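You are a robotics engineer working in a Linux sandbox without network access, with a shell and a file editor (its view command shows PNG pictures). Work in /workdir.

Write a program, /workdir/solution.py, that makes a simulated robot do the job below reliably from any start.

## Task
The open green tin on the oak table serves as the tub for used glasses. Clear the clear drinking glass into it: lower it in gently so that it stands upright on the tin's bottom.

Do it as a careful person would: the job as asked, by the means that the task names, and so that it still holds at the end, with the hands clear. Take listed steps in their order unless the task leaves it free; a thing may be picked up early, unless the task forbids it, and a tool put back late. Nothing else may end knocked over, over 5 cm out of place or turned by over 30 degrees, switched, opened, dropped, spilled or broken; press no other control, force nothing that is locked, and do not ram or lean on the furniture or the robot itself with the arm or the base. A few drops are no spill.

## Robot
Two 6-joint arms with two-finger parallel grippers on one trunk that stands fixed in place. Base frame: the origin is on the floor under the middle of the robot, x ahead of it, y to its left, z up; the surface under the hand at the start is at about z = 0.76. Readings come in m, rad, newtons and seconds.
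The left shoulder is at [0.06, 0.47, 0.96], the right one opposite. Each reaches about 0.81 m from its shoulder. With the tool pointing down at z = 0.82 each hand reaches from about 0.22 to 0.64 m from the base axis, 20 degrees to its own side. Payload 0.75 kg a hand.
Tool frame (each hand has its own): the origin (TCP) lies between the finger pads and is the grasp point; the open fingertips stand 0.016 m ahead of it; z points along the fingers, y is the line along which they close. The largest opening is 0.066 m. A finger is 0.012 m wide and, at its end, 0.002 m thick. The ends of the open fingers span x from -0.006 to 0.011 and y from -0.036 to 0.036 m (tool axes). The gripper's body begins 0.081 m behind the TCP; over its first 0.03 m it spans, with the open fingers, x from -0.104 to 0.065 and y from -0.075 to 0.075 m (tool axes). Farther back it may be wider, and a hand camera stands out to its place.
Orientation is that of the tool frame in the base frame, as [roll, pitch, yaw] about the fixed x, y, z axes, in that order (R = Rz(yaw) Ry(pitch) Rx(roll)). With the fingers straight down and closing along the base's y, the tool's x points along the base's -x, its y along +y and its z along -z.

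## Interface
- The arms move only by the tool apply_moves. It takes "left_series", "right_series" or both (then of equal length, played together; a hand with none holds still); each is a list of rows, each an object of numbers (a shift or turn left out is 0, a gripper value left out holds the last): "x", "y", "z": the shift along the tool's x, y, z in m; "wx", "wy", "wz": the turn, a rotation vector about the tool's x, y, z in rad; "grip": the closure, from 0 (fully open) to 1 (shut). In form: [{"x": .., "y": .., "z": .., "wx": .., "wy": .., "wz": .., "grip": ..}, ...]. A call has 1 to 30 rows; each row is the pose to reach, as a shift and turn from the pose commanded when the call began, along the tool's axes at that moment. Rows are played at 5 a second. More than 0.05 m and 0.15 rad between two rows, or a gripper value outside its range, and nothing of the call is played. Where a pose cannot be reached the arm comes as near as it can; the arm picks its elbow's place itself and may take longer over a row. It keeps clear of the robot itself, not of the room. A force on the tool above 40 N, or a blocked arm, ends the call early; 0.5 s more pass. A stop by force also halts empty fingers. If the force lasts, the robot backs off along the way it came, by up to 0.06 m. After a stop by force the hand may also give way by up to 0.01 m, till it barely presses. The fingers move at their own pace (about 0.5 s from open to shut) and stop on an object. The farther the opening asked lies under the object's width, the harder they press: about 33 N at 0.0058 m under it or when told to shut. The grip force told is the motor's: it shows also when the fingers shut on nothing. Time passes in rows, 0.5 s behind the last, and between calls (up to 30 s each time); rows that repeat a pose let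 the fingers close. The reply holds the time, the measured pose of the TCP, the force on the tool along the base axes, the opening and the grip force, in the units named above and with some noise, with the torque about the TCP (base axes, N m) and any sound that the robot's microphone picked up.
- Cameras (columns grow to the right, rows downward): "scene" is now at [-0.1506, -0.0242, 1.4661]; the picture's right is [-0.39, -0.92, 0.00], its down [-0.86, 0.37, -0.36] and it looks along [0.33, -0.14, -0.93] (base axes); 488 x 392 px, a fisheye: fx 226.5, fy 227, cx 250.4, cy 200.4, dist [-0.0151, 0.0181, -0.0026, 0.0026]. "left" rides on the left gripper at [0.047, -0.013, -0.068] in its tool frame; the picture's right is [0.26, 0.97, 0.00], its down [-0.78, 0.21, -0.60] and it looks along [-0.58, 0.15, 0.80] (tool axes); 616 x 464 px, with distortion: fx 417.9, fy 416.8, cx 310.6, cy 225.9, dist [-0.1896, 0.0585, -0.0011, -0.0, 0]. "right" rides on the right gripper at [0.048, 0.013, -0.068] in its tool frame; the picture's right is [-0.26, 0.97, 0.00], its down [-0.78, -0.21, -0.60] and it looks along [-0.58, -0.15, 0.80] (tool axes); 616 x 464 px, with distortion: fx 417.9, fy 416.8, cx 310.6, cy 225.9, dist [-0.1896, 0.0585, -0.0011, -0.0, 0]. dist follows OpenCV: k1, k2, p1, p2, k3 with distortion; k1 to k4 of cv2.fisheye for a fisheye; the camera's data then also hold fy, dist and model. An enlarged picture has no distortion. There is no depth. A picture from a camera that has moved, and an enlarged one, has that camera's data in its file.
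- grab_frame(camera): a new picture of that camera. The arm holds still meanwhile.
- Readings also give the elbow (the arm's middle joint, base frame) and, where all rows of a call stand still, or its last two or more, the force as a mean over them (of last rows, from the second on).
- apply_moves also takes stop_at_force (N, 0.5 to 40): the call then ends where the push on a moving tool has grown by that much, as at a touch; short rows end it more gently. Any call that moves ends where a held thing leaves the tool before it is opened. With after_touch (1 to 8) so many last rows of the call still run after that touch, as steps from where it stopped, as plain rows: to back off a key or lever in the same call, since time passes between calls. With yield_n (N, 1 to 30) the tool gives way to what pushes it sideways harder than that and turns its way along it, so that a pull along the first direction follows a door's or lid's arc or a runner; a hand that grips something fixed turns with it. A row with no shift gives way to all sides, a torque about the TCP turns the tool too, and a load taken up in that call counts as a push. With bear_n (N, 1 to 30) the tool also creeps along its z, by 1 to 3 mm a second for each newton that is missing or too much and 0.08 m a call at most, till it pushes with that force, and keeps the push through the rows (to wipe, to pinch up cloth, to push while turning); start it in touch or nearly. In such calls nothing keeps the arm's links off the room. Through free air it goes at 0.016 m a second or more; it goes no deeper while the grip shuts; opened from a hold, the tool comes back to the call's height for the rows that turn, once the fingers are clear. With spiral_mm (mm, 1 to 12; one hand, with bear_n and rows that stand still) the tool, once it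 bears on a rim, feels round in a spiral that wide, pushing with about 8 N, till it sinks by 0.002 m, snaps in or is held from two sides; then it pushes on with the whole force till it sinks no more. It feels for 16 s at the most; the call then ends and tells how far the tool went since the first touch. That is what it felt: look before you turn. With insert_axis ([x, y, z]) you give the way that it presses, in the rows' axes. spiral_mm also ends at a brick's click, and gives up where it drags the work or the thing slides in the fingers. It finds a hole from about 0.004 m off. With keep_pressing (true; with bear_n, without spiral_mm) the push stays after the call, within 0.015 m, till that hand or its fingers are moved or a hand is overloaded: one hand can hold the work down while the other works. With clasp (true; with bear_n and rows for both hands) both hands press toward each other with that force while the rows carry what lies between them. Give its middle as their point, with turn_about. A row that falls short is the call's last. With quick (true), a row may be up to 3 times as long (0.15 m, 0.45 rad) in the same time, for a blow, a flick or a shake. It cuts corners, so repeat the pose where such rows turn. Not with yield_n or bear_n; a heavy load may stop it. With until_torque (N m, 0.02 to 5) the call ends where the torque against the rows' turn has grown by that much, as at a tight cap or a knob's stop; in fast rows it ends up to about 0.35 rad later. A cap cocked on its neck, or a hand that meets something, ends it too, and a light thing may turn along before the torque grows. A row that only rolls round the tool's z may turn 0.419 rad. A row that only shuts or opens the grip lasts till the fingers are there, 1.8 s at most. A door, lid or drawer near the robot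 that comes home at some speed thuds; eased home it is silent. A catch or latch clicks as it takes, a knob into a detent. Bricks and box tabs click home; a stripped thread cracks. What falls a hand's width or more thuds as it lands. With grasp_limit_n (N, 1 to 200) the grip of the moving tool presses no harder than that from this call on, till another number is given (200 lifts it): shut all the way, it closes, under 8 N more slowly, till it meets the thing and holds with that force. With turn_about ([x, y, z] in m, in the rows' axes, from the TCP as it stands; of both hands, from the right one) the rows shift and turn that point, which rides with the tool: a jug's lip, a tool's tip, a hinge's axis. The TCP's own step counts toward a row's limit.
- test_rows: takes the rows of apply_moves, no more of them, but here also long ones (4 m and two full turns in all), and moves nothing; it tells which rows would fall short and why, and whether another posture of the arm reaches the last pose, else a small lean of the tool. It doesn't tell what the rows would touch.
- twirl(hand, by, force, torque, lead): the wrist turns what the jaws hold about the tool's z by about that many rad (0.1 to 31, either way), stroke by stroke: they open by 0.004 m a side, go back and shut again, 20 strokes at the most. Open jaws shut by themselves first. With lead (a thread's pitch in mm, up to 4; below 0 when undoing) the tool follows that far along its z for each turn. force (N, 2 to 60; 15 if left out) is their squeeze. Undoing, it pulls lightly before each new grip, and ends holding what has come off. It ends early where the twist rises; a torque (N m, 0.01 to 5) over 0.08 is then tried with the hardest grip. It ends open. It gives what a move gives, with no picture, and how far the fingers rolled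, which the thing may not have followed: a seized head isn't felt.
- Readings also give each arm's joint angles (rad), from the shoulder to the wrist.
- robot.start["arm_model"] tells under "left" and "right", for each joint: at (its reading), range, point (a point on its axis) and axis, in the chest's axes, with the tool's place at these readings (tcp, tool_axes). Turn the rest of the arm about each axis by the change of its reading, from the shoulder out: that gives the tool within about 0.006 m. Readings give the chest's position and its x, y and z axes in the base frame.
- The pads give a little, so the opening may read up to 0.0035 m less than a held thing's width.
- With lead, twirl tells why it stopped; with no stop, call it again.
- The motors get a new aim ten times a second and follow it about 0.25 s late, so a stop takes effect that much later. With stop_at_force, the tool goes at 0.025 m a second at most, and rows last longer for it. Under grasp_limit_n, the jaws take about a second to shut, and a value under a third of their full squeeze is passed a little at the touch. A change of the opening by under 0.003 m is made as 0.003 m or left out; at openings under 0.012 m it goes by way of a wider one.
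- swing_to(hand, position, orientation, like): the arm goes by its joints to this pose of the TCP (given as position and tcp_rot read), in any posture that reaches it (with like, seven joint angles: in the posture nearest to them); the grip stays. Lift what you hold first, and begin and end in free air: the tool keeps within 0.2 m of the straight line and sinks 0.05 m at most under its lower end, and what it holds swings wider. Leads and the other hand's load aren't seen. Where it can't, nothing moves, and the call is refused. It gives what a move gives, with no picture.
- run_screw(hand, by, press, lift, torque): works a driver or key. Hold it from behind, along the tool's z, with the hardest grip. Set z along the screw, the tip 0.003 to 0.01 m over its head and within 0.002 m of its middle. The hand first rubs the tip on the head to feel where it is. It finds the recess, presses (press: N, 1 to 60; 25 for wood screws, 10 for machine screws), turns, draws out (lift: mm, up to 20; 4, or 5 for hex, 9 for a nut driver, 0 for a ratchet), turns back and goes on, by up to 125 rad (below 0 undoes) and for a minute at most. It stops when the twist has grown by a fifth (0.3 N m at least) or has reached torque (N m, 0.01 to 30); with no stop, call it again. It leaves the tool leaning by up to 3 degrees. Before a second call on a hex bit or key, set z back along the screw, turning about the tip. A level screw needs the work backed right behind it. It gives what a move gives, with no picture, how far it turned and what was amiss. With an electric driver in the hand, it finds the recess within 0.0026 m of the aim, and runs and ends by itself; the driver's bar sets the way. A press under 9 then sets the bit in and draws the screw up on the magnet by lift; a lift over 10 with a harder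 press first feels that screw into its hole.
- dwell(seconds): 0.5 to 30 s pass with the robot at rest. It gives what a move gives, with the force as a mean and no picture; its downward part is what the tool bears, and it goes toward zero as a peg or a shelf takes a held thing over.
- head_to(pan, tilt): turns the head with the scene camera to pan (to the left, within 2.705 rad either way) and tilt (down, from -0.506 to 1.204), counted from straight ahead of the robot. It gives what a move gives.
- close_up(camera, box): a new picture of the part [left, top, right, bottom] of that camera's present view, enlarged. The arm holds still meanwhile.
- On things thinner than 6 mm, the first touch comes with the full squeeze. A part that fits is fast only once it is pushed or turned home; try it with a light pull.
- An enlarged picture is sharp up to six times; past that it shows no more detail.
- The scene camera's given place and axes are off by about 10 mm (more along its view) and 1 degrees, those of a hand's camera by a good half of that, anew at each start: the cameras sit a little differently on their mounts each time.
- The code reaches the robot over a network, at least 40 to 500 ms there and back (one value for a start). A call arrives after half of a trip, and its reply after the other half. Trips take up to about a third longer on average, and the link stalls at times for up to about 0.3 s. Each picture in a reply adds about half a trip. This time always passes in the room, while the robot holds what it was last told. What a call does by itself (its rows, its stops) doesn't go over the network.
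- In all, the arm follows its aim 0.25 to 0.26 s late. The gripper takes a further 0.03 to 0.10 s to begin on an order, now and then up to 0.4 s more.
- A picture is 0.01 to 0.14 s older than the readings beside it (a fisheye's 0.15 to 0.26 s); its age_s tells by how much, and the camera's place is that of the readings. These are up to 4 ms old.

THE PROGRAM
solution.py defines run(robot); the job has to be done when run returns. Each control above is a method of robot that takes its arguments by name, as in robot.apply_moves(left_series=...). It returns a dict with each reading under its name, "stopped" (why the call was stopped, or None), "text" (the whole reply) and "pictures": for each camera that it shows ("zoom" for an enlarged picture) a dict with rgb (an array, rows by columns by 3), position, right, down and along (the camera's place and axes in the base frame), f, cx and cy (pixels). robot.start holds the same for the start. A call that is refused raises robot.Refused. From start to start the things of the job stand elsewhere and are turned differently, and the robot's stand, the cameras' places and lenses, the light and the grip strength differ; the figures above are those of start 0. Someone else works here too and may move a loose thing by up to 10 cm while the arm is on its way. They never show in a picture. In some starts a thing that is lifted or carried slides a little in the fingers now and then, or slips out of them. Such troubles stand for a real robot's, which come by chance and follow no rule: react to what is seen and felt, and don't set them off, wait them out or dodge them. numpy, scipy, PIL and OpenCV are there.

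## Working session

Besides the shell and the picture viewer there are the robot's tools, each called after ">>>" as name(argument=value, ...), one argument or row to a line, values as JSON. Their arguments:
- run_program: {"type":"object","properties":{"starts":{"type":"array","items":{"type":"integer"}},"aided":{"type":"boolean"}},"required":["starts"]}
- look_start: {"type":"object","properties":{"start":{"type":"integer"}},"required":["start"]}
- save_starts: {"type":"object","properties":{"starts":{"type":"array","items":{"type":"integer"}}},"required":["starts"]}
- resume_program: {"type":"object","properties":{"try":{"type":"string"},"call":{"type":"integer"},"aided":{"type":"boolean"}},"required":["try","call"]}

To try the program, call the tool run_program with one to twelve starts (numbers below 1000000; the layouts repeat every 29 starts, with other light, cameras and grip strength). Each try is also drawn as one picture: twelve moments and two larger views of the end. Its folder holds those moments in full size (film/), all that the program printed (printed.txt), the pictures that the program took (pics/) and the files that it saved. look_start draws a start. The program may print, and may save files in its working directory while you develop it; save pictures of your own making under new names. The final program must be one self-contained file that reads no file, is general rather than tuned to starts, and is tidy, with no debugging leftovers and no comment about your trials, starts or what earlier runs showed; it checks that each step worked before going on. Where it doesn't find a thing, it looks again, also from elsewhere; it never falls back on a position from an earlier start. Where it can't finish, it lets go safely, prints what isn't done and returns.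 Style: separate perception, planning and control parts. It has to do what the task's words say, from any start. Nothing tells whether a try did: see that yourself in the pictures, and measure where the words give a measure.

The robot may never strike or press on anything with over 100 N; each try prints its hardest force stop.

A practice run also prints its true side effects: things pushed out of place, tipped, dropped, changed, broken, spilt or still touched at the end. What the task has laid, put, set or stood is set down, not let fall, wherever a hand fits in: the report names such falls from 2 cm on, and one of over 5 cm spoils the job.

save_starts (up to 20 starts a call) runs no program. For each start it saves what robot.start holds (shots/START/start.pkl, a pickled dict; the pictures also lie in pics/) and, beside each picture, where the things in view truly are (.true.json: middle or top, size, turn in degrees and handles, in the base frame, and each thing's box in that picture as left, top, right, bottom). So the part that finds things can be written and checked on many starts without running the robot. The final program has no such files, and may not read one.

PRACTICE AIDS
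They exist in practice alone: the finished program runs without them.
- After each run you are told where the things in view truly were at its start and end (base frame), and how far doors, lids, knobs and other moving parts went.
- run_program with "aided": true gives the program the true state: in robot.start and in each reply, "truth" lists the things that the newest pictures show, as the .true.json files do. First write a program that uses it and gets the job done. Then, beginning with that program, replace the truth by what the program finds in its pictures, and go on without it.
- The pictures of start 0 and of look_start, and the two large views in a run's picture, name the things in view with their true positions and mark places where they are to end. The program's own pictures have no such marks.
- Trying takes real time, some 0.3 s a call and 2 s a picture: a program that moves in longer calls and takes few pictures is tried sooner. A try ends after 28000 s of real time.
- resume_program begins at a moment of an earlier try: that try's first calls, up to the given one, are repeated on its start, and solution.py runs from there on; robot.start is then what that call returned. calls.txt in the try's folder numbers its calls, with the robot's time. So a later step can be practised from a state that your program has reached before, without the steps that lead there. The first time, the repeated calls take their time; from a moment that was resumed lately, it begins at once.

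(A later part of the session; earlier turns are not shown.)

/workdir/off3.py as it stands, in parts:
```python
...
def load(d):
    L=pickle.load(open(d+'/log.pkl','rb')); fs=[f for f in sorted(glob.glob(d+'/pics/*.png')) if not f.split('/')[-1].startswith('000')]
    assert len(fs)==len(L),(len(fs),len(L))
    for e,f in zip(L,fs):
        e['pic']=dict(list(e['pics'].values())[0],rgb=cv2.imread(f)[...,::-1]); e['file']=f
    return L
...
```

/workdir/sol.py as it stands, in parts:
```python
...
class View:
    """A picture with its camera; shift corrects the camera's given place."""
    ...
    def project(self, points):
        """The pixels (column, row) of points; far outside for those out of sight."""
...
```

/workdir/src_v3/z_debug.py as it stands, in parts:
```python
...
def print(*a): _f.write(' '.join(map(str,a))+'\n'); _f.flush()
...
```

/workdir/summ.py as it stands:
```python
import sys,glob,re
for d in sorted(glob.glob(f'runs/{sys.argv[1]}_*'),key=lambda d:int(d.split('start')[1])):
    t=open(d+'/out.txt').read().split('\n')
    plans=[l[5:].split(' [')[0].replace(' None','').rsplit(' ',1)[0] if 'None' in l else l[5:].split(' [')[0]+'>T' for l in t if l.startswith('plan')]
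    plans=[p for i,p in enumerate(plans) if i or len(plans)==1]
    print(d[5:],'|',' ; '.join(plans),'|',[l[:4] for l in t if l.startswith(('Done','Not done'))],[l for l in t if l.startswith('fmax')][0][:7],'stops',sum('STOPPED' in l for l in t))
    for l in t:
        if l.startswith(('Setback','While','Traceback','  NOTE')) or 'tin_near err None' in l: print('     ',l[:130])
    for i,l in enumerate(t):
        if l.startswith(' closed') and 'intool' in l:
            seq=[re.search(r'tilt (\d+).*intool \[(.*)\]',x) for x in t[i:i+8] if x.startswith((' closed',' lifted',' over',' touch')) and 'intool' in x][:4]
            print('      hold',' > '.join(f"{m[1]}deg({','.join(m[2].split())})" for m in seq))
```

>>> run_program(
  starts=[73,1001,1019,1004,1029,1021,1046,1013,1037,1008,1026,1000],
  aided=true,
)

```text
start 73: the program ran to its end; ended at 146 s after 131 calls; force stops 0; side effects: none; picture: runs/023_start73/film.png
truly, at the start (base frame, m): tumbler middle [0.675, -0.151, 0.806], turned 40.0 degrees; games tin middle [0.681, 0.223, 0.802], turned 129.0 degrees
truly, at the end (base frame, m): tumbler middle [0.679, 0.24, 0.81], turned 43.0 degrees; games tin middle [0.681, 0.223, 0.802], turned 129.0 degrees
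truly, parts that move: remote power key slides from 0 (shut) to 2 (open) mm: -0 at the start, -0 to -0 on the way, -0 at the end; remote louder key slides from 0 (shut) to 2 (open) mm: -0 at the start, -0 to -0 on the way, -0 at the end; remote channel key slides from 0 (shut) to 2 (open) mm: -0 at the start, -0 to -0 on the way, -0 at the end; remote quieter key slides from 0 (shut) to 2 (open) mm: -0 at the start, -0 to -0 on the way, -0 at the end; right table drawer slides from 0 (shut) to 330 (open) mm: 0 at the start, 0 to 0 on the way, 0 at the end; left table drawer slides from 0 (shut) to 330 (open) mm: 0 at the start, 0 to 0 on the way, 0 at the end; remote mute key slides from 0 (shut) to 2 (open) mm: -0 at the start, -0 to -0 on the way, -0 at the end

start 1001: the program ran to its end; ended at 143 s after 109 calls; force stops 0; side effects: none; picture: runs/023_start1001/film.png
truly, at the start (base frame, m): tumbler middle [0.675, -0.151, 0.806], turned 40.0 degrees; games tin middle [0.681, 0.223, 0.802], turned 129.0 degrees
truly, at the end (base frame, m): tumbler middle [0.651, 0.239, 0.81], turned 45.0 degrees; games tin middle [0.681, 0.224, 0.802], turned 130.0 degrees
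truly, parts that move: remote power key slides from 0 (shut) to 2 (open) mm: -0 at the start, -0 to -0 on the way, -0 at the end; right table drawer slides from 0 (shut) to 330 (open) mm: 0 at the start, 0 to 0 on the way, 0 at the end; remote louder key slides from 0 (shut) to 2 (open) mm: -0 at the start, -0 to -0 on the way, -0 at the end; remote quieter key slides from 0 (shut) to 2 (open) mm: -0 at the start, -0 to -0 on the way, -0 at the end; remote channel key slides from 0 (shut) to 2 (open) mm: -0 at the start, -0 to -0 on the way, -0 at the end; remote mute key slides from 0 (shut) to 2 (open) mm: -0 at the start, -0 to -0 on the way, -0 at the end; left table drawer slides from 0 (shut) to 330 (open) mm: 0 at the start, 0 to 0 on the way, 0 at the end

start 1019: the program ran to its end; ended at 128 s after 112 calls; force stops 0; side effects: none; picture: runs/023_start1019/film.png
truly, at the start (base frame, m): tumbler middle [0.503, -0.138, 0.806], turned 89.0 degrees; games tin middle [0.44, 0.14, 0.802], turned 88.0 degrees; remote power key middle [0.59, 0.372, 0.784], slid to -0.0 (shut 0.0, open 0.002); remote louder key middle [0.624, 0.37, 0.784], slid to -0.0 (shut 0.0, open 0.002); remote channel key middle [0.624, 0.39, 0.784], slid to -0.0 (shut 0.0, open 0.002); remote quieter key middle [0.648, 0.37, 0.784], slid to -0.0 (shut 0.0, open 0.002); remote mute key middle [0.648, 0.39, 0.784], slid to -0.0 (shut 0.0, open 0.002); television remote middle [0.659, 0.38, 0.772], turned 180.0 degrees; teaspoon middle [0.63, -0.34, 0.767], turned 170.0 degrees
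truly, at the end (base frame, m): tumbler middle [0.438, 0.147, 0.81], turned 84.0 degrees; games tin middle [0.44, 0.14, 0.802], turned 88.0 degrees; lid middle [0.37, 0.65, 0.777], turned 90.0 degrees
truly, parts that move: remote power key slides from 0 (shut) to 2 (open) mm: -0 at the start, -0 to -0 on the way, -0 at the end; remote louder key slides from 0 (shut) to 2 (open) mm: -0 at the start, -0 to -0 on the way, -0 at the end; remote channel key slides from 0 (shut) to 2 (open) mm: -0 at the start, -0 to -0 on the way, -0 at the end; remote quieter key slides from 0 (shut) to 2 (open) mm: -0 at the start, -0 to -0 on the way, -0 at the end; remote mute key slides from 0 (shut) to 2 (open) mm: -0 at the start, -0 to -0 on the way, -0 at the end

start 1004: the program ran to its end; ended at 169 s after 125 calls; force stops 0; side effects: none; picture: runs/023_start1004/film.png
truly, at the start (base frame, m): tumbler middle [0.423, -0.165, 0.806], turned 103.0 degrees; games tin middle [0.371, 0.129, 0.802], turned 138.0 degrees; remote power key middle [0.579, 0.172, 0.784], slid to -0.0 (shut 0.0, open 0.002); remote louder key middle [0.613, 0.17, 0.784], slid to -0.0 (shut 0.0, open 0.002); remote channel key middle [0.613, 0.19, 0.784], slid to -0.0 (shut 0.0, open 0.002); remote quieter key middle [0.637, 0.17, 0.784], slid to -0.0 (shut 0.0, open 0.002); remote mute key middle [0.637, 0.19, 0.784], slid to -0.0 (shut 0.0, open 0.002); lid middle [0.37, 0.45, 0.777], turned 90.0 degrees; sponge middle [0.6, 0.3, 0.776]; television remote middle [0.648, 0.18, 0.772], turned 180.0 degrees
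truly, at the end (base frame, m): tumbler middle [0.368, 0.14, 0.81], turned 118.0 degrees; games tin middle [0.371, 0.129, 0.802], turned 138.0 degrees; lid middle [0.37, 0.45, 0.777], turned 90.0 degrees; surface cleaner spray middle [0.62, 0.57, 0.895], turned -90.0 degrees
truly, parts that move: remote power key slides from 0 (shut) to 2 (open) mm: -0 at the start, -0 to -0 on the way, -0 at the end; remote louder key slides from 0 (shut) to 2 (open) mm: -0 at the start, -0 to -0 on the way, -0 at the end; remote channel key slides from 0 (shut) to 2 (open) mm: -0 at the start, -0 to -0 on the way, -0 at the end; remote quieter key slides from 0 (shut) to 2 (open) mm: -0 at the start, -0 to -0 on the way, -0 at the end; remote mute key slides from 0 (shut) to 2 (open) mm: -0 at the start, -0 to -0 on the way, -0 at the end; spray trigger turns from 0 (shut) to 20 (open) degrees: -0 at the start, -0 to -0 on the way, -0 at the end

start 1029: the program ran to its end; ended at 116 s after 108 calls; force stops 1, the hardest at 40 N; side effects: none; picture: runs/023_start1029/film.png
truly, at the start (base frame, m): tumbler middle [0.656, -0.142, 0.806], turned 3.0 degrees; games tin middle [0.681, 0.235, 0.802], turned -137.0 degrees
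truly, at the end (base frame, m): tumbler middle [0.657, 0.243, 0.81], turned 6.0 degrees; games tin middle [0.681, 0.235, 0.802], turned -137.0 degrees
truly, parts that move: remote power key slides from 0 (shut) to 2 (open) mm: -0 at the start, -0 to -0 on the way, -0 at the end; right table drawer slides from 0 (shut) to 330 (open) mm: 0 at the start, 0 to 0 on the way, 0 at the end; remote louder key slides from 0 (shut) to 2 (open) mm: -0 at the start, -0 to -0 on the way, -0 at the end; left table drawer slides from 0 (shut) to 330 (open) mm: 0 at the start, 0 to 0 on the way, 0 at the end; remote quieter key slides from 0 (shut) to 2 (open) mm: -0 at the start, -0 to -0 on the way, -0 at the end; remote channel key slides from 0 (shut) to 2 (open) mm: -0 at the start, -0 to -0 on the way, -0 at the end; remote mute key slides from 0 (shut) to 2 (open) mm: -0 at the start, -0 to -0 on the way, -0 at the end

start 1021: the program ran to its end; ended at 81 s after 73 calls; force stops 0; side effects: none; picture: runs/023_start1021/film.png
truly, at the start (base frame, m): tumbler middle [0.53, -0.152, 0.806], turned -177.0 degrees; games tin middle [0.355, 0.044, 0.802], turned -132.0 degrees
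truly, at the end (base frame, m): tumbler middle [0.352, 0.051, 0.81], turned 161.0 degrees; games tin middle [0.355, 0.044, 0.802], turned -132.0 degrees; lid middle [0.37, 0.55, 0.777], turned 90.0 degrees
truly, parts that move: spray trigger turns from 0 (shut) to 20 (open) degrees: -0 at the start, -0 to -0 on the way, -0 at the end; remote power key slides from 0 (shut) to 2 (open) mm: -0 at the start, -0 to -0 on the way, -0 at the end; remote louder key slides from 0 (shut) to 2 (open) mm: -0 at the start, -0 to -0 on the way, -0 at the end; remote quieter key slides from 0 (shut) to 2 (open) mm: -0 at the start, -0 to -0 on the way, -0 at the end; remote channel key slides from 0 (shut) to 2 (open) mm: -0 at the start, -0 to -0 on the way, -0 at the end; remote mute key slides from 0 (shut) to 2 (open) mm: -0 at the start, -0 to -0 on the way, -0 at the end; left table drawer slides from 0 (shut) to 330 (open) mm: 0 at the start, 0 to 0 on the way, 0 at the end

start 1046: the program ran to its end; ended at 209 s after 142 calls; force stops 1, the hardest at 40 N; side effects: none; picture: runs/023_start1046/film.png
truly, at the start (base frame, m): tumbler middle [0.705, -0.156, 0.806], turned 67.0 degrees; games tin middle [0.683, 0.189, 0.802], turned 144.0 degrees
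truly, at the end (base frame, m): tumbler middle [0.665, 0.202, 0.81], turned 72.0 degrees; games tin middle [0.683, 0.189, 0.802], turned 144.0 degrees
truly, parts that move: right table drawer slides from 0 (shut) to 330 (open) mm: 0 at the start, 0 to 0 on the way, 0 at the end; remote channel key slides from 0 (shut) to 2 (open) mm: -0 at the start, -0 to -0 on the way, -0 at the end; remote quieter key slides from 0 (shut) to 2 (open) mm: -0 at the start, -0 to -0 on the way, -0 at the end; remote mute key slides from 0 (shut) to 2 (open) mm: -0 at the start, -0 to -0 on the way, -0 at the end; left table drawer slides from 0 (shut) to 330 (open) mm: 0 at the start, 0 to 0 on the way, 0 at the end; remote power key slides from 0 (shut) to 2 (open) mm: -0 at the start, -0 to -0 on the way, -0 at the end; remote louder key slides from 0 (shut) to 2 (open) mm: -0 at the start, -0 to -0 on the way, -0 at the end

start 1013: the program ran to its end; ended at 104 s after 86 calls; force stops 0; side effects: none; picture: runs/023_start1013/film.png
truly, at the start (base frame, m): tumbler middle [0.344, -0.122, 0.806], turned 151.0 degrees; games tin middle [0.401, 0.115, 0.802], turned 100.0 degrees; remote power key middle [0.459, 0.372, 0.784], slid to -0.0 (shut 0.0, open 0.002); remote quieter key middle [0.517, 0.37, 0.784], slid to -0.0 (shut 0.0, open 0.002); television remote middle [0.528, 0.38, 0.772], turned -180.0 degrees; sponge middle [0.6, 0.5, 0.776]
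truly, at the end (base frame, m): tumbler middle [0.408, 0.11, 0.81], turned -167.0 degrees; games tin middle [0.401, 0.115, 0.802], turned 100.0 degrees; remote power key middle [0.459, 0.372, 0.784], slid to -0.0 (shut 0.0, open 0.002); mug middle [0.509, -0.459, 0.807], turned -120.0 degrees; lid middle [0.37, 0.65, 0.777], turned 90.0 degrees; remote channel key middle [0.493, 0.39, 0.784], slid to -0.0 (shut 0.0, open 0.002); remote louder key middle [0.493, 0.37, 0.784], slid to -0.0 (shut 0.0, open 0.002); mug middle [0.508, -0.62, 0.807], turned -70.0 degrees; remote mute key middle [0.517, 0.39, 0.784], slid to -0.0 (shut 0.0, open 0.002); remote quieter key middle [0.517, 0.37, 0.784], slid to -0.0 (shut 0.0, open 0.002); teaspoon middle [0.499, -0.34, 0.767], turned 170.0 degrees; television remote middle [0.528, 0.38, 0.772], turned -180.0 degrees
truly, parts that move: remote power key slides from 0 (shut) to 2 (open) mm: -0 at the start, -0 to -0 on the way, -0 at the end; remote quieter key slides from 0 (shut) to 2 (open) mm: -0 at the start, -0 to -0 on the way, -0 at the end; remote channel key slides from 0 (shut) to 2 (open) mm: -0 at the start, -0 to -0 on the way, -0 at the end; remote louder key slides from 0 (shut) to 2 (open) mm: -0 at the start, -0 to -0 on the way, -0 at the end; remote mute key slides from 0 (shut) to 2 (open) mm: -0 at the start, -0 to -0 on the way, -0 at the end; right table drawer slides from 0 (shut) to 330 (open) mm: 0 at the start, 0 to 0 on the way, 0 at the end

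start 1037: the program ran to its end; ended at 86 s after 68 calls; force stops 0; side effects: none; picture: runs/023_start1037/film.png
truly, at the start (base frame, m): tumbler middle [0.42, -0.075, 0.806], turned -172.0 degrees; games tin middle [0.361, 0.146, 0.802], turned -101.0 degrees; remote power key middle [0.6, 0.274, 0.784], slid to -0.0 (shut 0.0, open 0.002); remote louder key middle [0.634, 0.272, 0.784], slid to -0.0 (shut 0.0, open 0.002); remote channel key middle [0.634, 0.292, 0.784], slid to -0.0 (shut 0.0, open 0.002); remote quieter key middle [0.658, 0.272, 0.784], slid to -0.0 (shut 0.0, open 0.002); remote mute key middle [0.658, 0.292, 0.784], slid to -0.0 (shut 0.0, open 0.002); television remote middle [0.669, 0.282, 0.772], turned -180.0 degrees
truly, at the end (base frame, m): tumbler middle [0.36, 0.134, 0.81], turned -165.0 degrees; games tin middle [0.361, 0.146, 0.802], turned -101.0 degrees; lid middle [0.42, 0.6, 0.777], turned 90.0 degrees
truly, parts that move: remote power key slides from 0 (shut) to 2 (open) mm: -0 at the start, -0 to -0 on the way, -0 at the end; remote louder key slides from 0 (shut) to 2 (open) mm: -0 at the start, -0 to -0 on the way, -0 at the end; remote channel key slides from 0 (shut) to 2 (open) mm: -0 at the start, -0 to -0 on the way, -0 at the end; remote quieter key slides from 0 (shut) to 2 (open) mm: -0 at the start, -0 to -0 on the way, -0 at the end; remote mute key slides from 0 (shut) to 2 (open) mm: -0 at the start, -0 to -0 on the way, -0 at the end; right table drawer slides from 0 (shut) to 330 (open) mm: 0 at the start, 0 to 0 on the way, 0 at the end; left table drawer slides from 0 (shut) to 330 (open) mm: 0 at the start, 0 to 0 on the way, 0 at the end

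start 1008: the program ran to its end; ended at 79 s after 66 calls; force stops 0; side effects: none; picture: runs/023_start1008/film.png
truly, at the start (base frame, m): tumbler middle [0.42, -0.075, 0.806], turned -172.0 degrees; games tin middle [0.361, 0.146, 0.802], turned -101.0 degrees; remote power key middle [0.6, 0.274, 0.784], slid to -0.0 (shut 0.0, open 0.002)
truly, at the end (base frame, m): tumbler middle [0.367, 0.139, 0.81], turned -150.0 degrees; games tin middle [0.361, 0.146, 0.802], turned -101.0 degrees; lid middle [0.42, 0.6, 0.777], turned 90.0 degrees
truly, parts that move: remote power key slides from 0 (shut) to 2 (open) mm: -0 at the start, -0 to -0 on the way, -0 at the end; remote louder key slides from 0 (shut) to 2 (open) mm: -0 at the start, -0 to -0 on the way, -0 at the end; remote channel key slides from 0 (shut) to 2 (open) mm: -0 at the start, -0 to -0 on the way, -0 at the end; remote quieter key slides from 0 (shut) to 2 (open) mm: -0 at the start, -0 to -0 on the way, -0 at the end; right table drawer slides from 0 (shut) to 330 (open) mm: 0 at the start, 0 to 0 on the way, 0 at the end; remote mute key slides from 0 (shut) to 2 (open) mm: -0 at the start, -0 to -0 on the way, -0 at the end; left table drawer slides from 0 (shut) to 330 (open) mm: 0 at the start, 0 to 0 on the way, 0 at the end

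start 1026: the program ran to its end; ended at 613 s after 944 calls; force stops 0; side effects: none; picture: runs/023_start1026/film.png
truly, at the start (base frame, m): tumbler middle [0.447, -0.094, 0.806], turned -1.0 degrees; games tin middle [0.338, 0.098, 0.802], turned 40.0 degrees; remote power key middle [0.473, 0.372, 0.784], slid to -0.0 (shut 0.0, open 0.002); remote louder key middle [0.507, 0.37, 0.784], slid to -0.0 (shut 0.0, open 0.002); remote channel key middle [0.507, 0.39, 0.784], slid to -0.0 (shut 0.0, open 0.002); remote quieter key middle [0.531, 0.37, 0.784], slid to -0.0 (shut 0.0, open 0.002); remote mute key middle [0.531, 0.39, 0.784], slid to -0.0 (shut 0.0, open 0.002); television remote middle [0.542, 0.38, 0.772], turned 180.0 degrees; teaspoon middle [0.513, -0.34, 0.767], turned 170.0 degrees; sponge middle [0.6, 0.5, 0.776]; mug middle [0.523, -0.46, 0.807], turned -120.0 degrees
truly, at the end (base frame, m): tumbler middle [0.552, -0.182, 0.798], turned 46.0 degrees; games tin middle [0.338, 0.098, 0.802], turned 40.0 degrees; lid middle [0.37, 0.65, 0.777], turned 90.0 degrees; mug middle [0.523, -0.62, 0.807], turned -70.0 degrees; mug middle [0.523, -0.46, 0.807], turned -120.0 degrees; remote power key middle [0.473, 0.372, 0.784], slid to -0.0 (shut 0.0, open 0.002); remote channel key middle [0.507, 0.39, 0.784], slid to -0.0 (shut 0.0, open 0.002); remote louder key middle [0.507, 0.37, 0.784], slid to -0.0 (shut 0.0, open 0.002); spray trigger middle [0.62, 0.807, 0.985], turned to -0.0 degrees (shut 0.0, open 20.0)
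truly, parts that move: remote power key slides from 0 (shut) to 2 (open) mm: -0 at the start, -0 to -0 on the way, -0 at the end; remote louder key slides from 0 (shut) to 2 (open) mm: -0 at the start, -0 to -0 on the way, -0 at the end; remote channel key slides from 0 (shut) to 2 (open) mm: -0 at the start, -0 to -0 on the way, -0 at the end; remote quieter key slides from 0 (shut) to 2 (open) mm: -0 at the start, -0 to -0 on the way, -0 at the end; remote mute key slides from 0 (shut) to 2 (open) mm: -0 at the start, -0 to -0 on the way, -0 at the end; spray trigger turns from 0 (shut) to 20 (open) degrees: -0 at the start, -0 to -0 on the way, -0 at the end

start 1000: the program ran to its end; ended at 165 s after 107 calls; force stops 0; side effects: none; picture: runs/023_start1000/film.png
truly, at the start (base frame, m): tumbler middle [0.656, -0.142, 0.806], turned 3.0 degrees; games tin middle [0.681, 0.235, 0.802], turned -137.0 degrees
truly, at the end (base frame, m): tumbler middle [0.656, 0.232, 0.81], turned 17.0 degrees; games tin middle [0.681, 0.235, 0.802], turned -137.0 degrees
truly, parts that move: remote power key slides from 0 (shut) to 2 (open) mm: -0 at the start, -0 to -0 on the way, -0 at the end; right table drawer slides from 0 (shut) to 330 (open) mm: 0 at the start, 0 to 0 on the way, 0 at the end; remote louder key slides from 0 (shut) to 2 (open) mm: -0 at the start, -0 to -0 on the way, -0 at the end; left table drawer slides from 0 (shut) to 330 (open) mm: 0 at the start, 0 to 0 on the way, 0 at the end; remote quieter key slides from 0 (shut) to 2 (open) mm: -0 at the start, -0 to -0 on the way, -0 at the end; remote channel key slides from 0 (shut) to 2 (open) mm: -0 at the start, -0 to -0 on the way, -0 at the end; remote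 mute key slides from 0 (shut) to 2 (open) mm: -0 at the start, -0 to -0 on the way, -0 at the end
```

```bash
cd /workdir; python3 summ.py 023 | uniq | cut -c1-200; head -22 runs/023_start1026/out.txt | cut -c1-170; grep -A6 -m1 "set_opening" runs/023_start1026/moves.txt
```

```text
023_start73 | right 42.5 -1>T ; left 40.0 1 ; left 32.5 -1 | ['Done'] fmax 31 stops 0
      Setback: the glass slipped out of the fingers.
      hold 1deg(29,28,30) > 2deg(26,30,31) > 8deg(27,29,32) > 8deg(26,29,32)
      hold 2deg(30,-35,28)
      hold 5deg(19,34,31) > 10deg(15,36,30) > 11deg(14,36,31) > 13deg(10,34,32)
023_start1000 | right 42.5 -1>T ; left 37.5 1 | ['Done'] fmax 38 stops 0
      hold 2deg(28,39,23) > 6deg(24,41,23) > 13deg(23,44,23) > 14deg(21,45,23)
      hold 1deg(29,-43,25) > 3deg(27,-43,26) > 2deg(28,-40,29) > 3deg(28,-43,28)
023_start1001 | right 45.0 -1>T ; left 42.5 1 | ['Done'] fmax 33 stops 0
      hold 1deg(27,28,31) > 2deg(25,30,32) > 8deg(25,29,32) > 8deg(25,29,33)
      hold 3deg(34,-36,25) > 4deg(32,-37,25) > 5deg(35,-38,26) > 8deg(33,-42,24)
023_start1004 | right 0.0 -1>T ; left 7.5 1 ; left 12.5 1 ; left 27.5 1 | ['Done'] fmax 31 stops 0
      Setback: the glass is no longer where it was seen.
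      hold 1deg(5,27,9) > 3deg(6,29,9) > 2deg(8,25,10) > 2deg(9,25,9)
      hold 3deg(18,-29,21) > 3deg(18,-31,21) > 5deg(18,-32,22) > 4deg(17,-31,23)
023_start1008 | left 22.5 1 | ['Done'] fmax 30 stops 0
      hold 10deg(9,-25,21) > 10deg(9,-26,21) > 12deg(8,-31,23) > 12deg(6,-30,22)
023_start1013 | left 22.5 1 ; left 20.0 -1 | ['Done'] fmax 31 stops 0
      Setback: the glass slipped out of the fingers.
      hold 3deg(14,-36,17)
      hold 5deg(8,33,14) > 5deg(9,34,14) > 4deg(13,34,16) > 7deg(9,34,18)
023_start1019 | right 0.0 -1>T ; left 0.0 1 | ['Done'] fmax 28 stops 0
      hold 2deg(2,35,9) > 3deg(2,35,9) > 2deg(2,34,9) > 1deg(2,35,11)
      hold 4deg(5,-37,10) > 6deg(3,-36,9) > 4deg(4,-34,10) > 4deg(6,-36,10)
023_start1021 | right 10.0 -1 ; right 10.0 -1 | ['Done'] fmax 31 stops 0
      Setback: the glass is no longer where it was seen.
      hold 2deg(5,40,16) > 4deg(4,42,14) > 6deg(9,47,14) > 7deg(8,46,13)
023_start1026 | right 25.0 -1 | ['Not '] fmax 23 stops 1
      Setback: the glass slipped out of the fingers.
      Setback: no upright glass is to be seen.
      hold 3deg(13,29,19)
023_start1029 | right 40.0 -1>T ; left 40.0 1 | ['Done'] fmax 37 stops 1
      hold 1deg(27,37,22) > 6deg(19,39,28) > 15deg(19,42,28) > 15deg(20,43,27)
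      hold 4deg(33,-45,20) > 4deg(30,-44,23) > 4deg(33,-41,25) > 6deg(32,-44,28)
023_start1037 | left 25.0 1 | ['Done'] fmax 30 stops 0
      hold 11deg(9,-25,21) > 11deg(10,-27,20) > 13deg(9,-33,19) > 14deg(6,-32,18)
023_start1046 | right 47.5 -1>T ; right 40.0 -1>T ; left 47.5 -1 ; left 35.0 -1 | ['Done'] fmax 35 stops 2
      Setback: the glass is no longer where it was seen.
      Setback: the glass slipped out of the fingers.
      hold 1deg(25,18,30) > 2deg(24,21,30) > 15deg(20,15,37) > 16deg(18,16,38)
      hold 3deg(33,14,28)
      hold 2deg(22,19,33) > 3deg(21,22,31) > 3deg(22,22,30) > 6deg(19,17,35)
survey t 7.9 glass [447 -80 852] err [ 0 14  0] tin [343 112 845] err [ 5 14  0] tilt 0
plan right 25.0 -1 None right
  locate [330 109 843] err [-8 11 -2] skew [ 4.9  0.5 -1.7] off [-7 -5  9] 0.97
align shift [-13  -3 -12] tin err [-8 11  0]
survey t 16.9 glass [434 -83 852] err [-13  11   0] tin [330 109 845] err [-8 11  0] tilt 0
plan right 25.0 -1 None right
  locate [443 -90 850] err [-4  4 -2] skew [ 5.3 -0.5 -0. ] off [-7 -5  9] 0.97
  locate [443 -90 849] err [-4  4 -3] skew [ 3.9 -0.7 -1.8] off [-7 -5  9] 0.97
 preclose t29.8 gap 0.0659 F 5.1 tcp [ 469 -114  829] str 0.459 | glass [447 -94 806] tilt 0 foot 0.76 intool [12 27 22]
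 closed t31.4 gap 0.0056 F 3.9 tcp [ 470 -113  828] str 0.460 | glass [446 -94 808] tilt 3 foot 0.759 intool [13 29 19]
  hold lean 25.0
  STOPPED apply_moves stopped in row 7 (right hand): the held thing left the tool; the commanded pose is now the measured one
Setback: the glass slipped out of the fingers.
  truth {'name': 'tumbler', 'centre': [0.552, -0.182, 0.798], 'size': [0.08, 0.078, 0.092], 'yaw': 46.0, 'tilt': 87, 'foot_top_z': [0.74, 0.855]}
  tin_near err [-8 11  0]
  tin_near err [-8 11  0]
  tin_near err [-8 11  0]
Setback: no upright glass is to be seen.
  truth {'name': 'tumbler', 'centre': [0.552, -0.182, 0.798], 'size': [0.08, 0.078, 0.092], 'yaw': 46.0, 'tilt': 87, 'foot_top_z': [0.74, 0.855]}
  tin_near err [-8 11  0]
  tin_near err [-8 11  0]
  tin_near err [-8 11  0]
31.4 right set_opening str 0.460 cmd r 0 z 0 pos [ 470 -113  828] Fr -11.7 Fz 2.7 |F| 12.1 Fb 3.9 gap 0.0056 gf 32.9 
33.6 right lift str 0.472 cmd r 4 z 75 pos [ 466 -115  874] Fr -1.6 Fz -13.0 |F| 13.1 Fb -12.4 gap 0.0043 gf 32.9 
36.0 right lift str 0.485 cmd r -4 z 79 pos [ 468 -115  951] Fr 5.0 Fz 2.9 |F| 5.8 Fb 1.0 gap 0.0 gf 25.9 STOP
37.1 right set_opening str 0.484 cmd r 0 z 0 pos [ 467 -115  951] Fr -3.2 Fz -1.4 |F| 3.5 Fb -0.2 gap 0.042 gf 0.1 
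38.3 right survey str 0.497 cmd r 1 z 39 pos [ 466 -116  971] Fr -1.0 Fz -10.1 |F| 10.2 Fb -8.9 gap 0.042 gf 0.1 
39.3 right survey str 0.500 cmd r 1 z 19 pos [ 467 -114  990] Fr -1.1 Fz -9.9 |F| 10.0 Fb -8.5 gap 0.042 gf 0.1 
42.7 right survey str 0.404 cmd r -304 z 260 pos [ 281 -472 1104] Fr 10.4 Fz 3.1 |F| 11.0 Fb -7.2 gap 0.042 gf 0.1 
```

```bash
cd /workdir && cat > slips.py <<'P'
import sys,re,glob,numpy as np
import stops
R=stops.rows; n=0; car=0
for r in R:
    p=r['p']
    if p and p['gf']>10 and p['tag']=='set_opening' and r['tag']=='lift': car+=1
for d in sorted(set(r['d'] for r in R)):
    L=open('runs/'+d+'/moves.txt').read().split('\n'); out=open('runs/'+d+'/out.txt').read()
    tr=re.findall(r"slipped out of the fingers.\n  truth (.*)",out); k=0; t0=z0=None; held=False
    for l in L:
        m=re.match(r'(\S+) (\w+) (\w+) .*pos \[(.*)\].*gap (\S+) gf (\S+)',l)
        if not m: continue
        g,gf=float(m[5]),float(m[6]); pos=np.array(m[4].split(),float); pin=0.001<g<0.016 and gf>5
        if m[3]=='set_opening':
            held=pin; t0=float(m[1]); p0=pos; continue
        if held and not pin:
            t=eval(tr[k]) if k<len(tr) else {}; k+=1; held=False
            print(d,m[3],'dt %.1f'%(float(m[1])-t0),'moved',(pos-p0).astype(int),'gap',g,gf,'->',t.get('centre'),t.get('tilt'),'from',p0[:2])
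print('carries',car)
P
python3 slips.py 009 010 011 012 013 014 018 022 023
```

```text
010_start32 lift dt 6.4 moved [ -1   6 114] gap 0.0 22.7 -> [0.232, -0.072, 0.783] 114 from [ 302. -109.]
010_start41 lift dt 6.2 moved [ -1   0 108] gap 0.0 18.0 -> [0.236, -0.144, 0.806] 0 from [ 257. -154.]
013_start2 lift dt 3.4 moved [ 0 -2 45] gap 0.0 24.7 -> [0.686, -0.096, 0.806] 0 from [ 691. -106.]
018_start15 lift dt 3.9 moved [-26  22  55] gap 0.0 17.8 -> [0.614, 0.069, 0.806] 0 from [629.  53.]
018_start60 lift dt 2.9 moved [-2 -2 46] gap 0.0113 0.0 -> [0.674, -0.092, 0.808] 4 from [654. -74.]
023_start1013 lift dt 1.2 moved [-8 18 15] gap 0.0086 0.2 -> [0.338, -0.109, 0.811] 7 from [372. -96.]
023_start1026 lift dt 4.6 moved [ -2  -2 123] gap 0.0 25.9 -> [0.552, -0.182, 0.798] 87 from [ 470. -113.]
023_start1046 lift dt 4.1 moved [-33  24  43] gap 0.0 24.5 -> [0.615, 0.031, 0.806] 0 from [629.   4.]
023_start73 lift dt 2.6 moved [-28  23  38] gap 0.0123 0.1 -> [0.594, 0.055, 0.824] 4 from [628.  68.]
carries 153
```

```bash
cd /workdir && cut -c1-170 runs/023_start1037/out.txt; grep -E "locate|preclose|closed" runs/023_start1008/out.txt | cut -c1-150; cat pinch.py | head -30
```

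```text
survey t 9.1 glass [422 -77 852] err [ 2 -2  0] tin [364 146 845] err [3 0 0] tilt 0
plan left 22.5 1 None left
  locate [357 135 845] err [ -4 -11   0] skew [-1.8 -3.   0.6] off [ 1  1 -1] 0.98
align shift [ -7 -11   4] tin err [ -4 -11   0]
survey t 18.2 glass [415 -88 852] err [ -5 -13   0] tin [357 135 845] err [ -4 -11   0] tilt 0
plan left 25.0 1 None left
  locate [411 -82 853] err [-9 -7  1] skew [-2.1 -3.9  0.5] off [1 1 0] 0.99
  locate [412 -84 856] err [-8 -9  4] skew [-0.4 -4.4  0.5] off [1 1 0] 0.99
 preclose t39.2 gap 0.066 F 5.0 tcp [434 -57 832] str 0.559 | glass [420 -75 806] tilt 0 foot 0.76 intool [ 13 -20  26]
 closed t41.4 gap 0.005 F 4.0 tcp [435 -57 831] str 0.560 | glass [420 -79 811] tilt 11 foot 0.756 intool [  9 -25  21]
  hold lean 22.5
 lifted t46.8 gap 0.005 F -10.9 tcp [422 -34 958] str 0.558 | glass [406 -57 938] tilt 11 foot 0.884 intool [ 10 -27  20]
  tin_near err [ -3 -11   0]
  tin_near err [ -4 -11   0]
 over t53.9 gap 0.0045 F 1.5 tcp [381 156 956] str 0.401 | glass [355 134 939] tilt 13 foot 0.883 intool [  9 -33  19]
 touch left -0.0033 t73.6 gap 0.0043 F 10.2 tcp [382 154 833] str 0.365 | glass [359 130 817] tilt 14 foot 0.76 intool [  6 -32  18]
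 released t78.1 gap 0.0424 F -9.6 tcp [365 172 897] str 0.361 | glass [360 134 810] tilt 0 foot 0.764 intool [  9 -22  92]
survey t 85.0 glass [360 124 852] err [  0 -10  -4] tin [357 135 845] err [ -4 -11   0] tilt 0
Done: the glass stands upright in the tin.
fmax 30 END [0.36, 0.134, 0.81] 0 [0.361, 0.146, 0.802]
  locate [358 137 846] err [-3 -9  1] skew [-1.9 -2.1  0.7] off [-7  5  4] 0.98
  locate [412 -82 853] err [-8 -7  1] skew [-2.4 -3.1  0.6] off [-7  5  4] 0.98
  locate [412 -83 855] err [-8 -8  3] skew [-0.4 -4.1  0.4] off [-7  5  4] 0.98
 preclose t35.5 gap 0.066 F 3.6 tcp [437 -57 832] str 0.562 | glass [420 -75 806] tilt 0 foot 0.76 intool [ 15 -22  24]
 closed t37.3 gap 0.0042 F 3.8 tcp [437 -57 832] str 0.562 | glass [422 -79 811] tilt 10 foot 0.757 intool [  9 -25  21]
import sys,glob,pickle,numpy as np
from scipy.spatial.transform import Rotation as R
rows=[]
for p in sys.argv[1:]:
  for f in sorted(glob.glob(f'runs/{p}_*/log.pkl')):
    L=[e for e in pickle.load(open(f,'rb')) if e['name']=='grab_frame' and e['args']['camera']!='scene' and 'tumbler' in e['truth']]
    for a,b,c in zip(L,L[1:],L[2:]):
        h=a['args']['camera']
        if b['args']['camera']==h and a['st'][h+'_finger_gap']>0.03 and 0.001<b['st'][h+'_finger_gap']<0.012:
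            M=R.from_euler('xyz',a['st'][h+'_tcp_rot']).as_matrix(); y=M[:,1]*[1,1,0]; y/=np.linalg.norm(y); ah=np.cross(y,[0,0,1])
            lean=np.degrees(np.arctan2(M[:,2]@ah,-M[2,2])); g0=np.array(a['truth']['tumbler']['centre']); d=np.array(b['truth']['tumbler']['centre'])-g0
            side=np.sign((np.array(a['st'][h+'_position'])-g0)@y)
            rows.append((lean,f.split('/')[1],h[0],side,d@ah*1000,d@y*side*1000,b['truth']['tumbler']['tilt'],c['truth']['tumbler']['tilt'],b['st'][h+'_finger_gap']*1000))
for r in sorted(rows): print('lean %3.0f %-12s %s %+d fwd %5.1f out %5.1f tilt %2d>%2d gap %.1f'%r)
```

```bash
cd /workdir && python3 - <<'P'
from off3 import *
L=load('runs/023_start1026'); ims=[]
for i,e in enumerate(L[:40]):
    g=e['truth'].get('tumbler')
    if g and g['tilt']>60 and e['name']=='close_up':
        v=View(e['pic']); px=v.project(np.array(g['centre']))
        if 70<px.min() and px.max()<420: ims.append((e['file'],px))
print(ims[:4])
a=[cv2.imread(f) for f,_ in ims[:2]]
a=[cv2.copyMakeBorder(i,0,488-i.shape[0],0,0,0) for i in a]
cv2.imwrite('view/a.png',cv2.resize(np.hstack(a),None,fx=1.4,fy=1.4,interpolation=cv2.INTER_CUBIC))
P
```

```text
[('runs/023_start1026/pics/044_zoom.png', array([291.1768971 , 244.56916968])), ('runs/023_start1026/pics/045_zoom.png', array([338.78753778, 168.92861981])), ('runs/023_start1026/pics/049_zoom.png', array([328.04307213, 396.48327722]))]
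```

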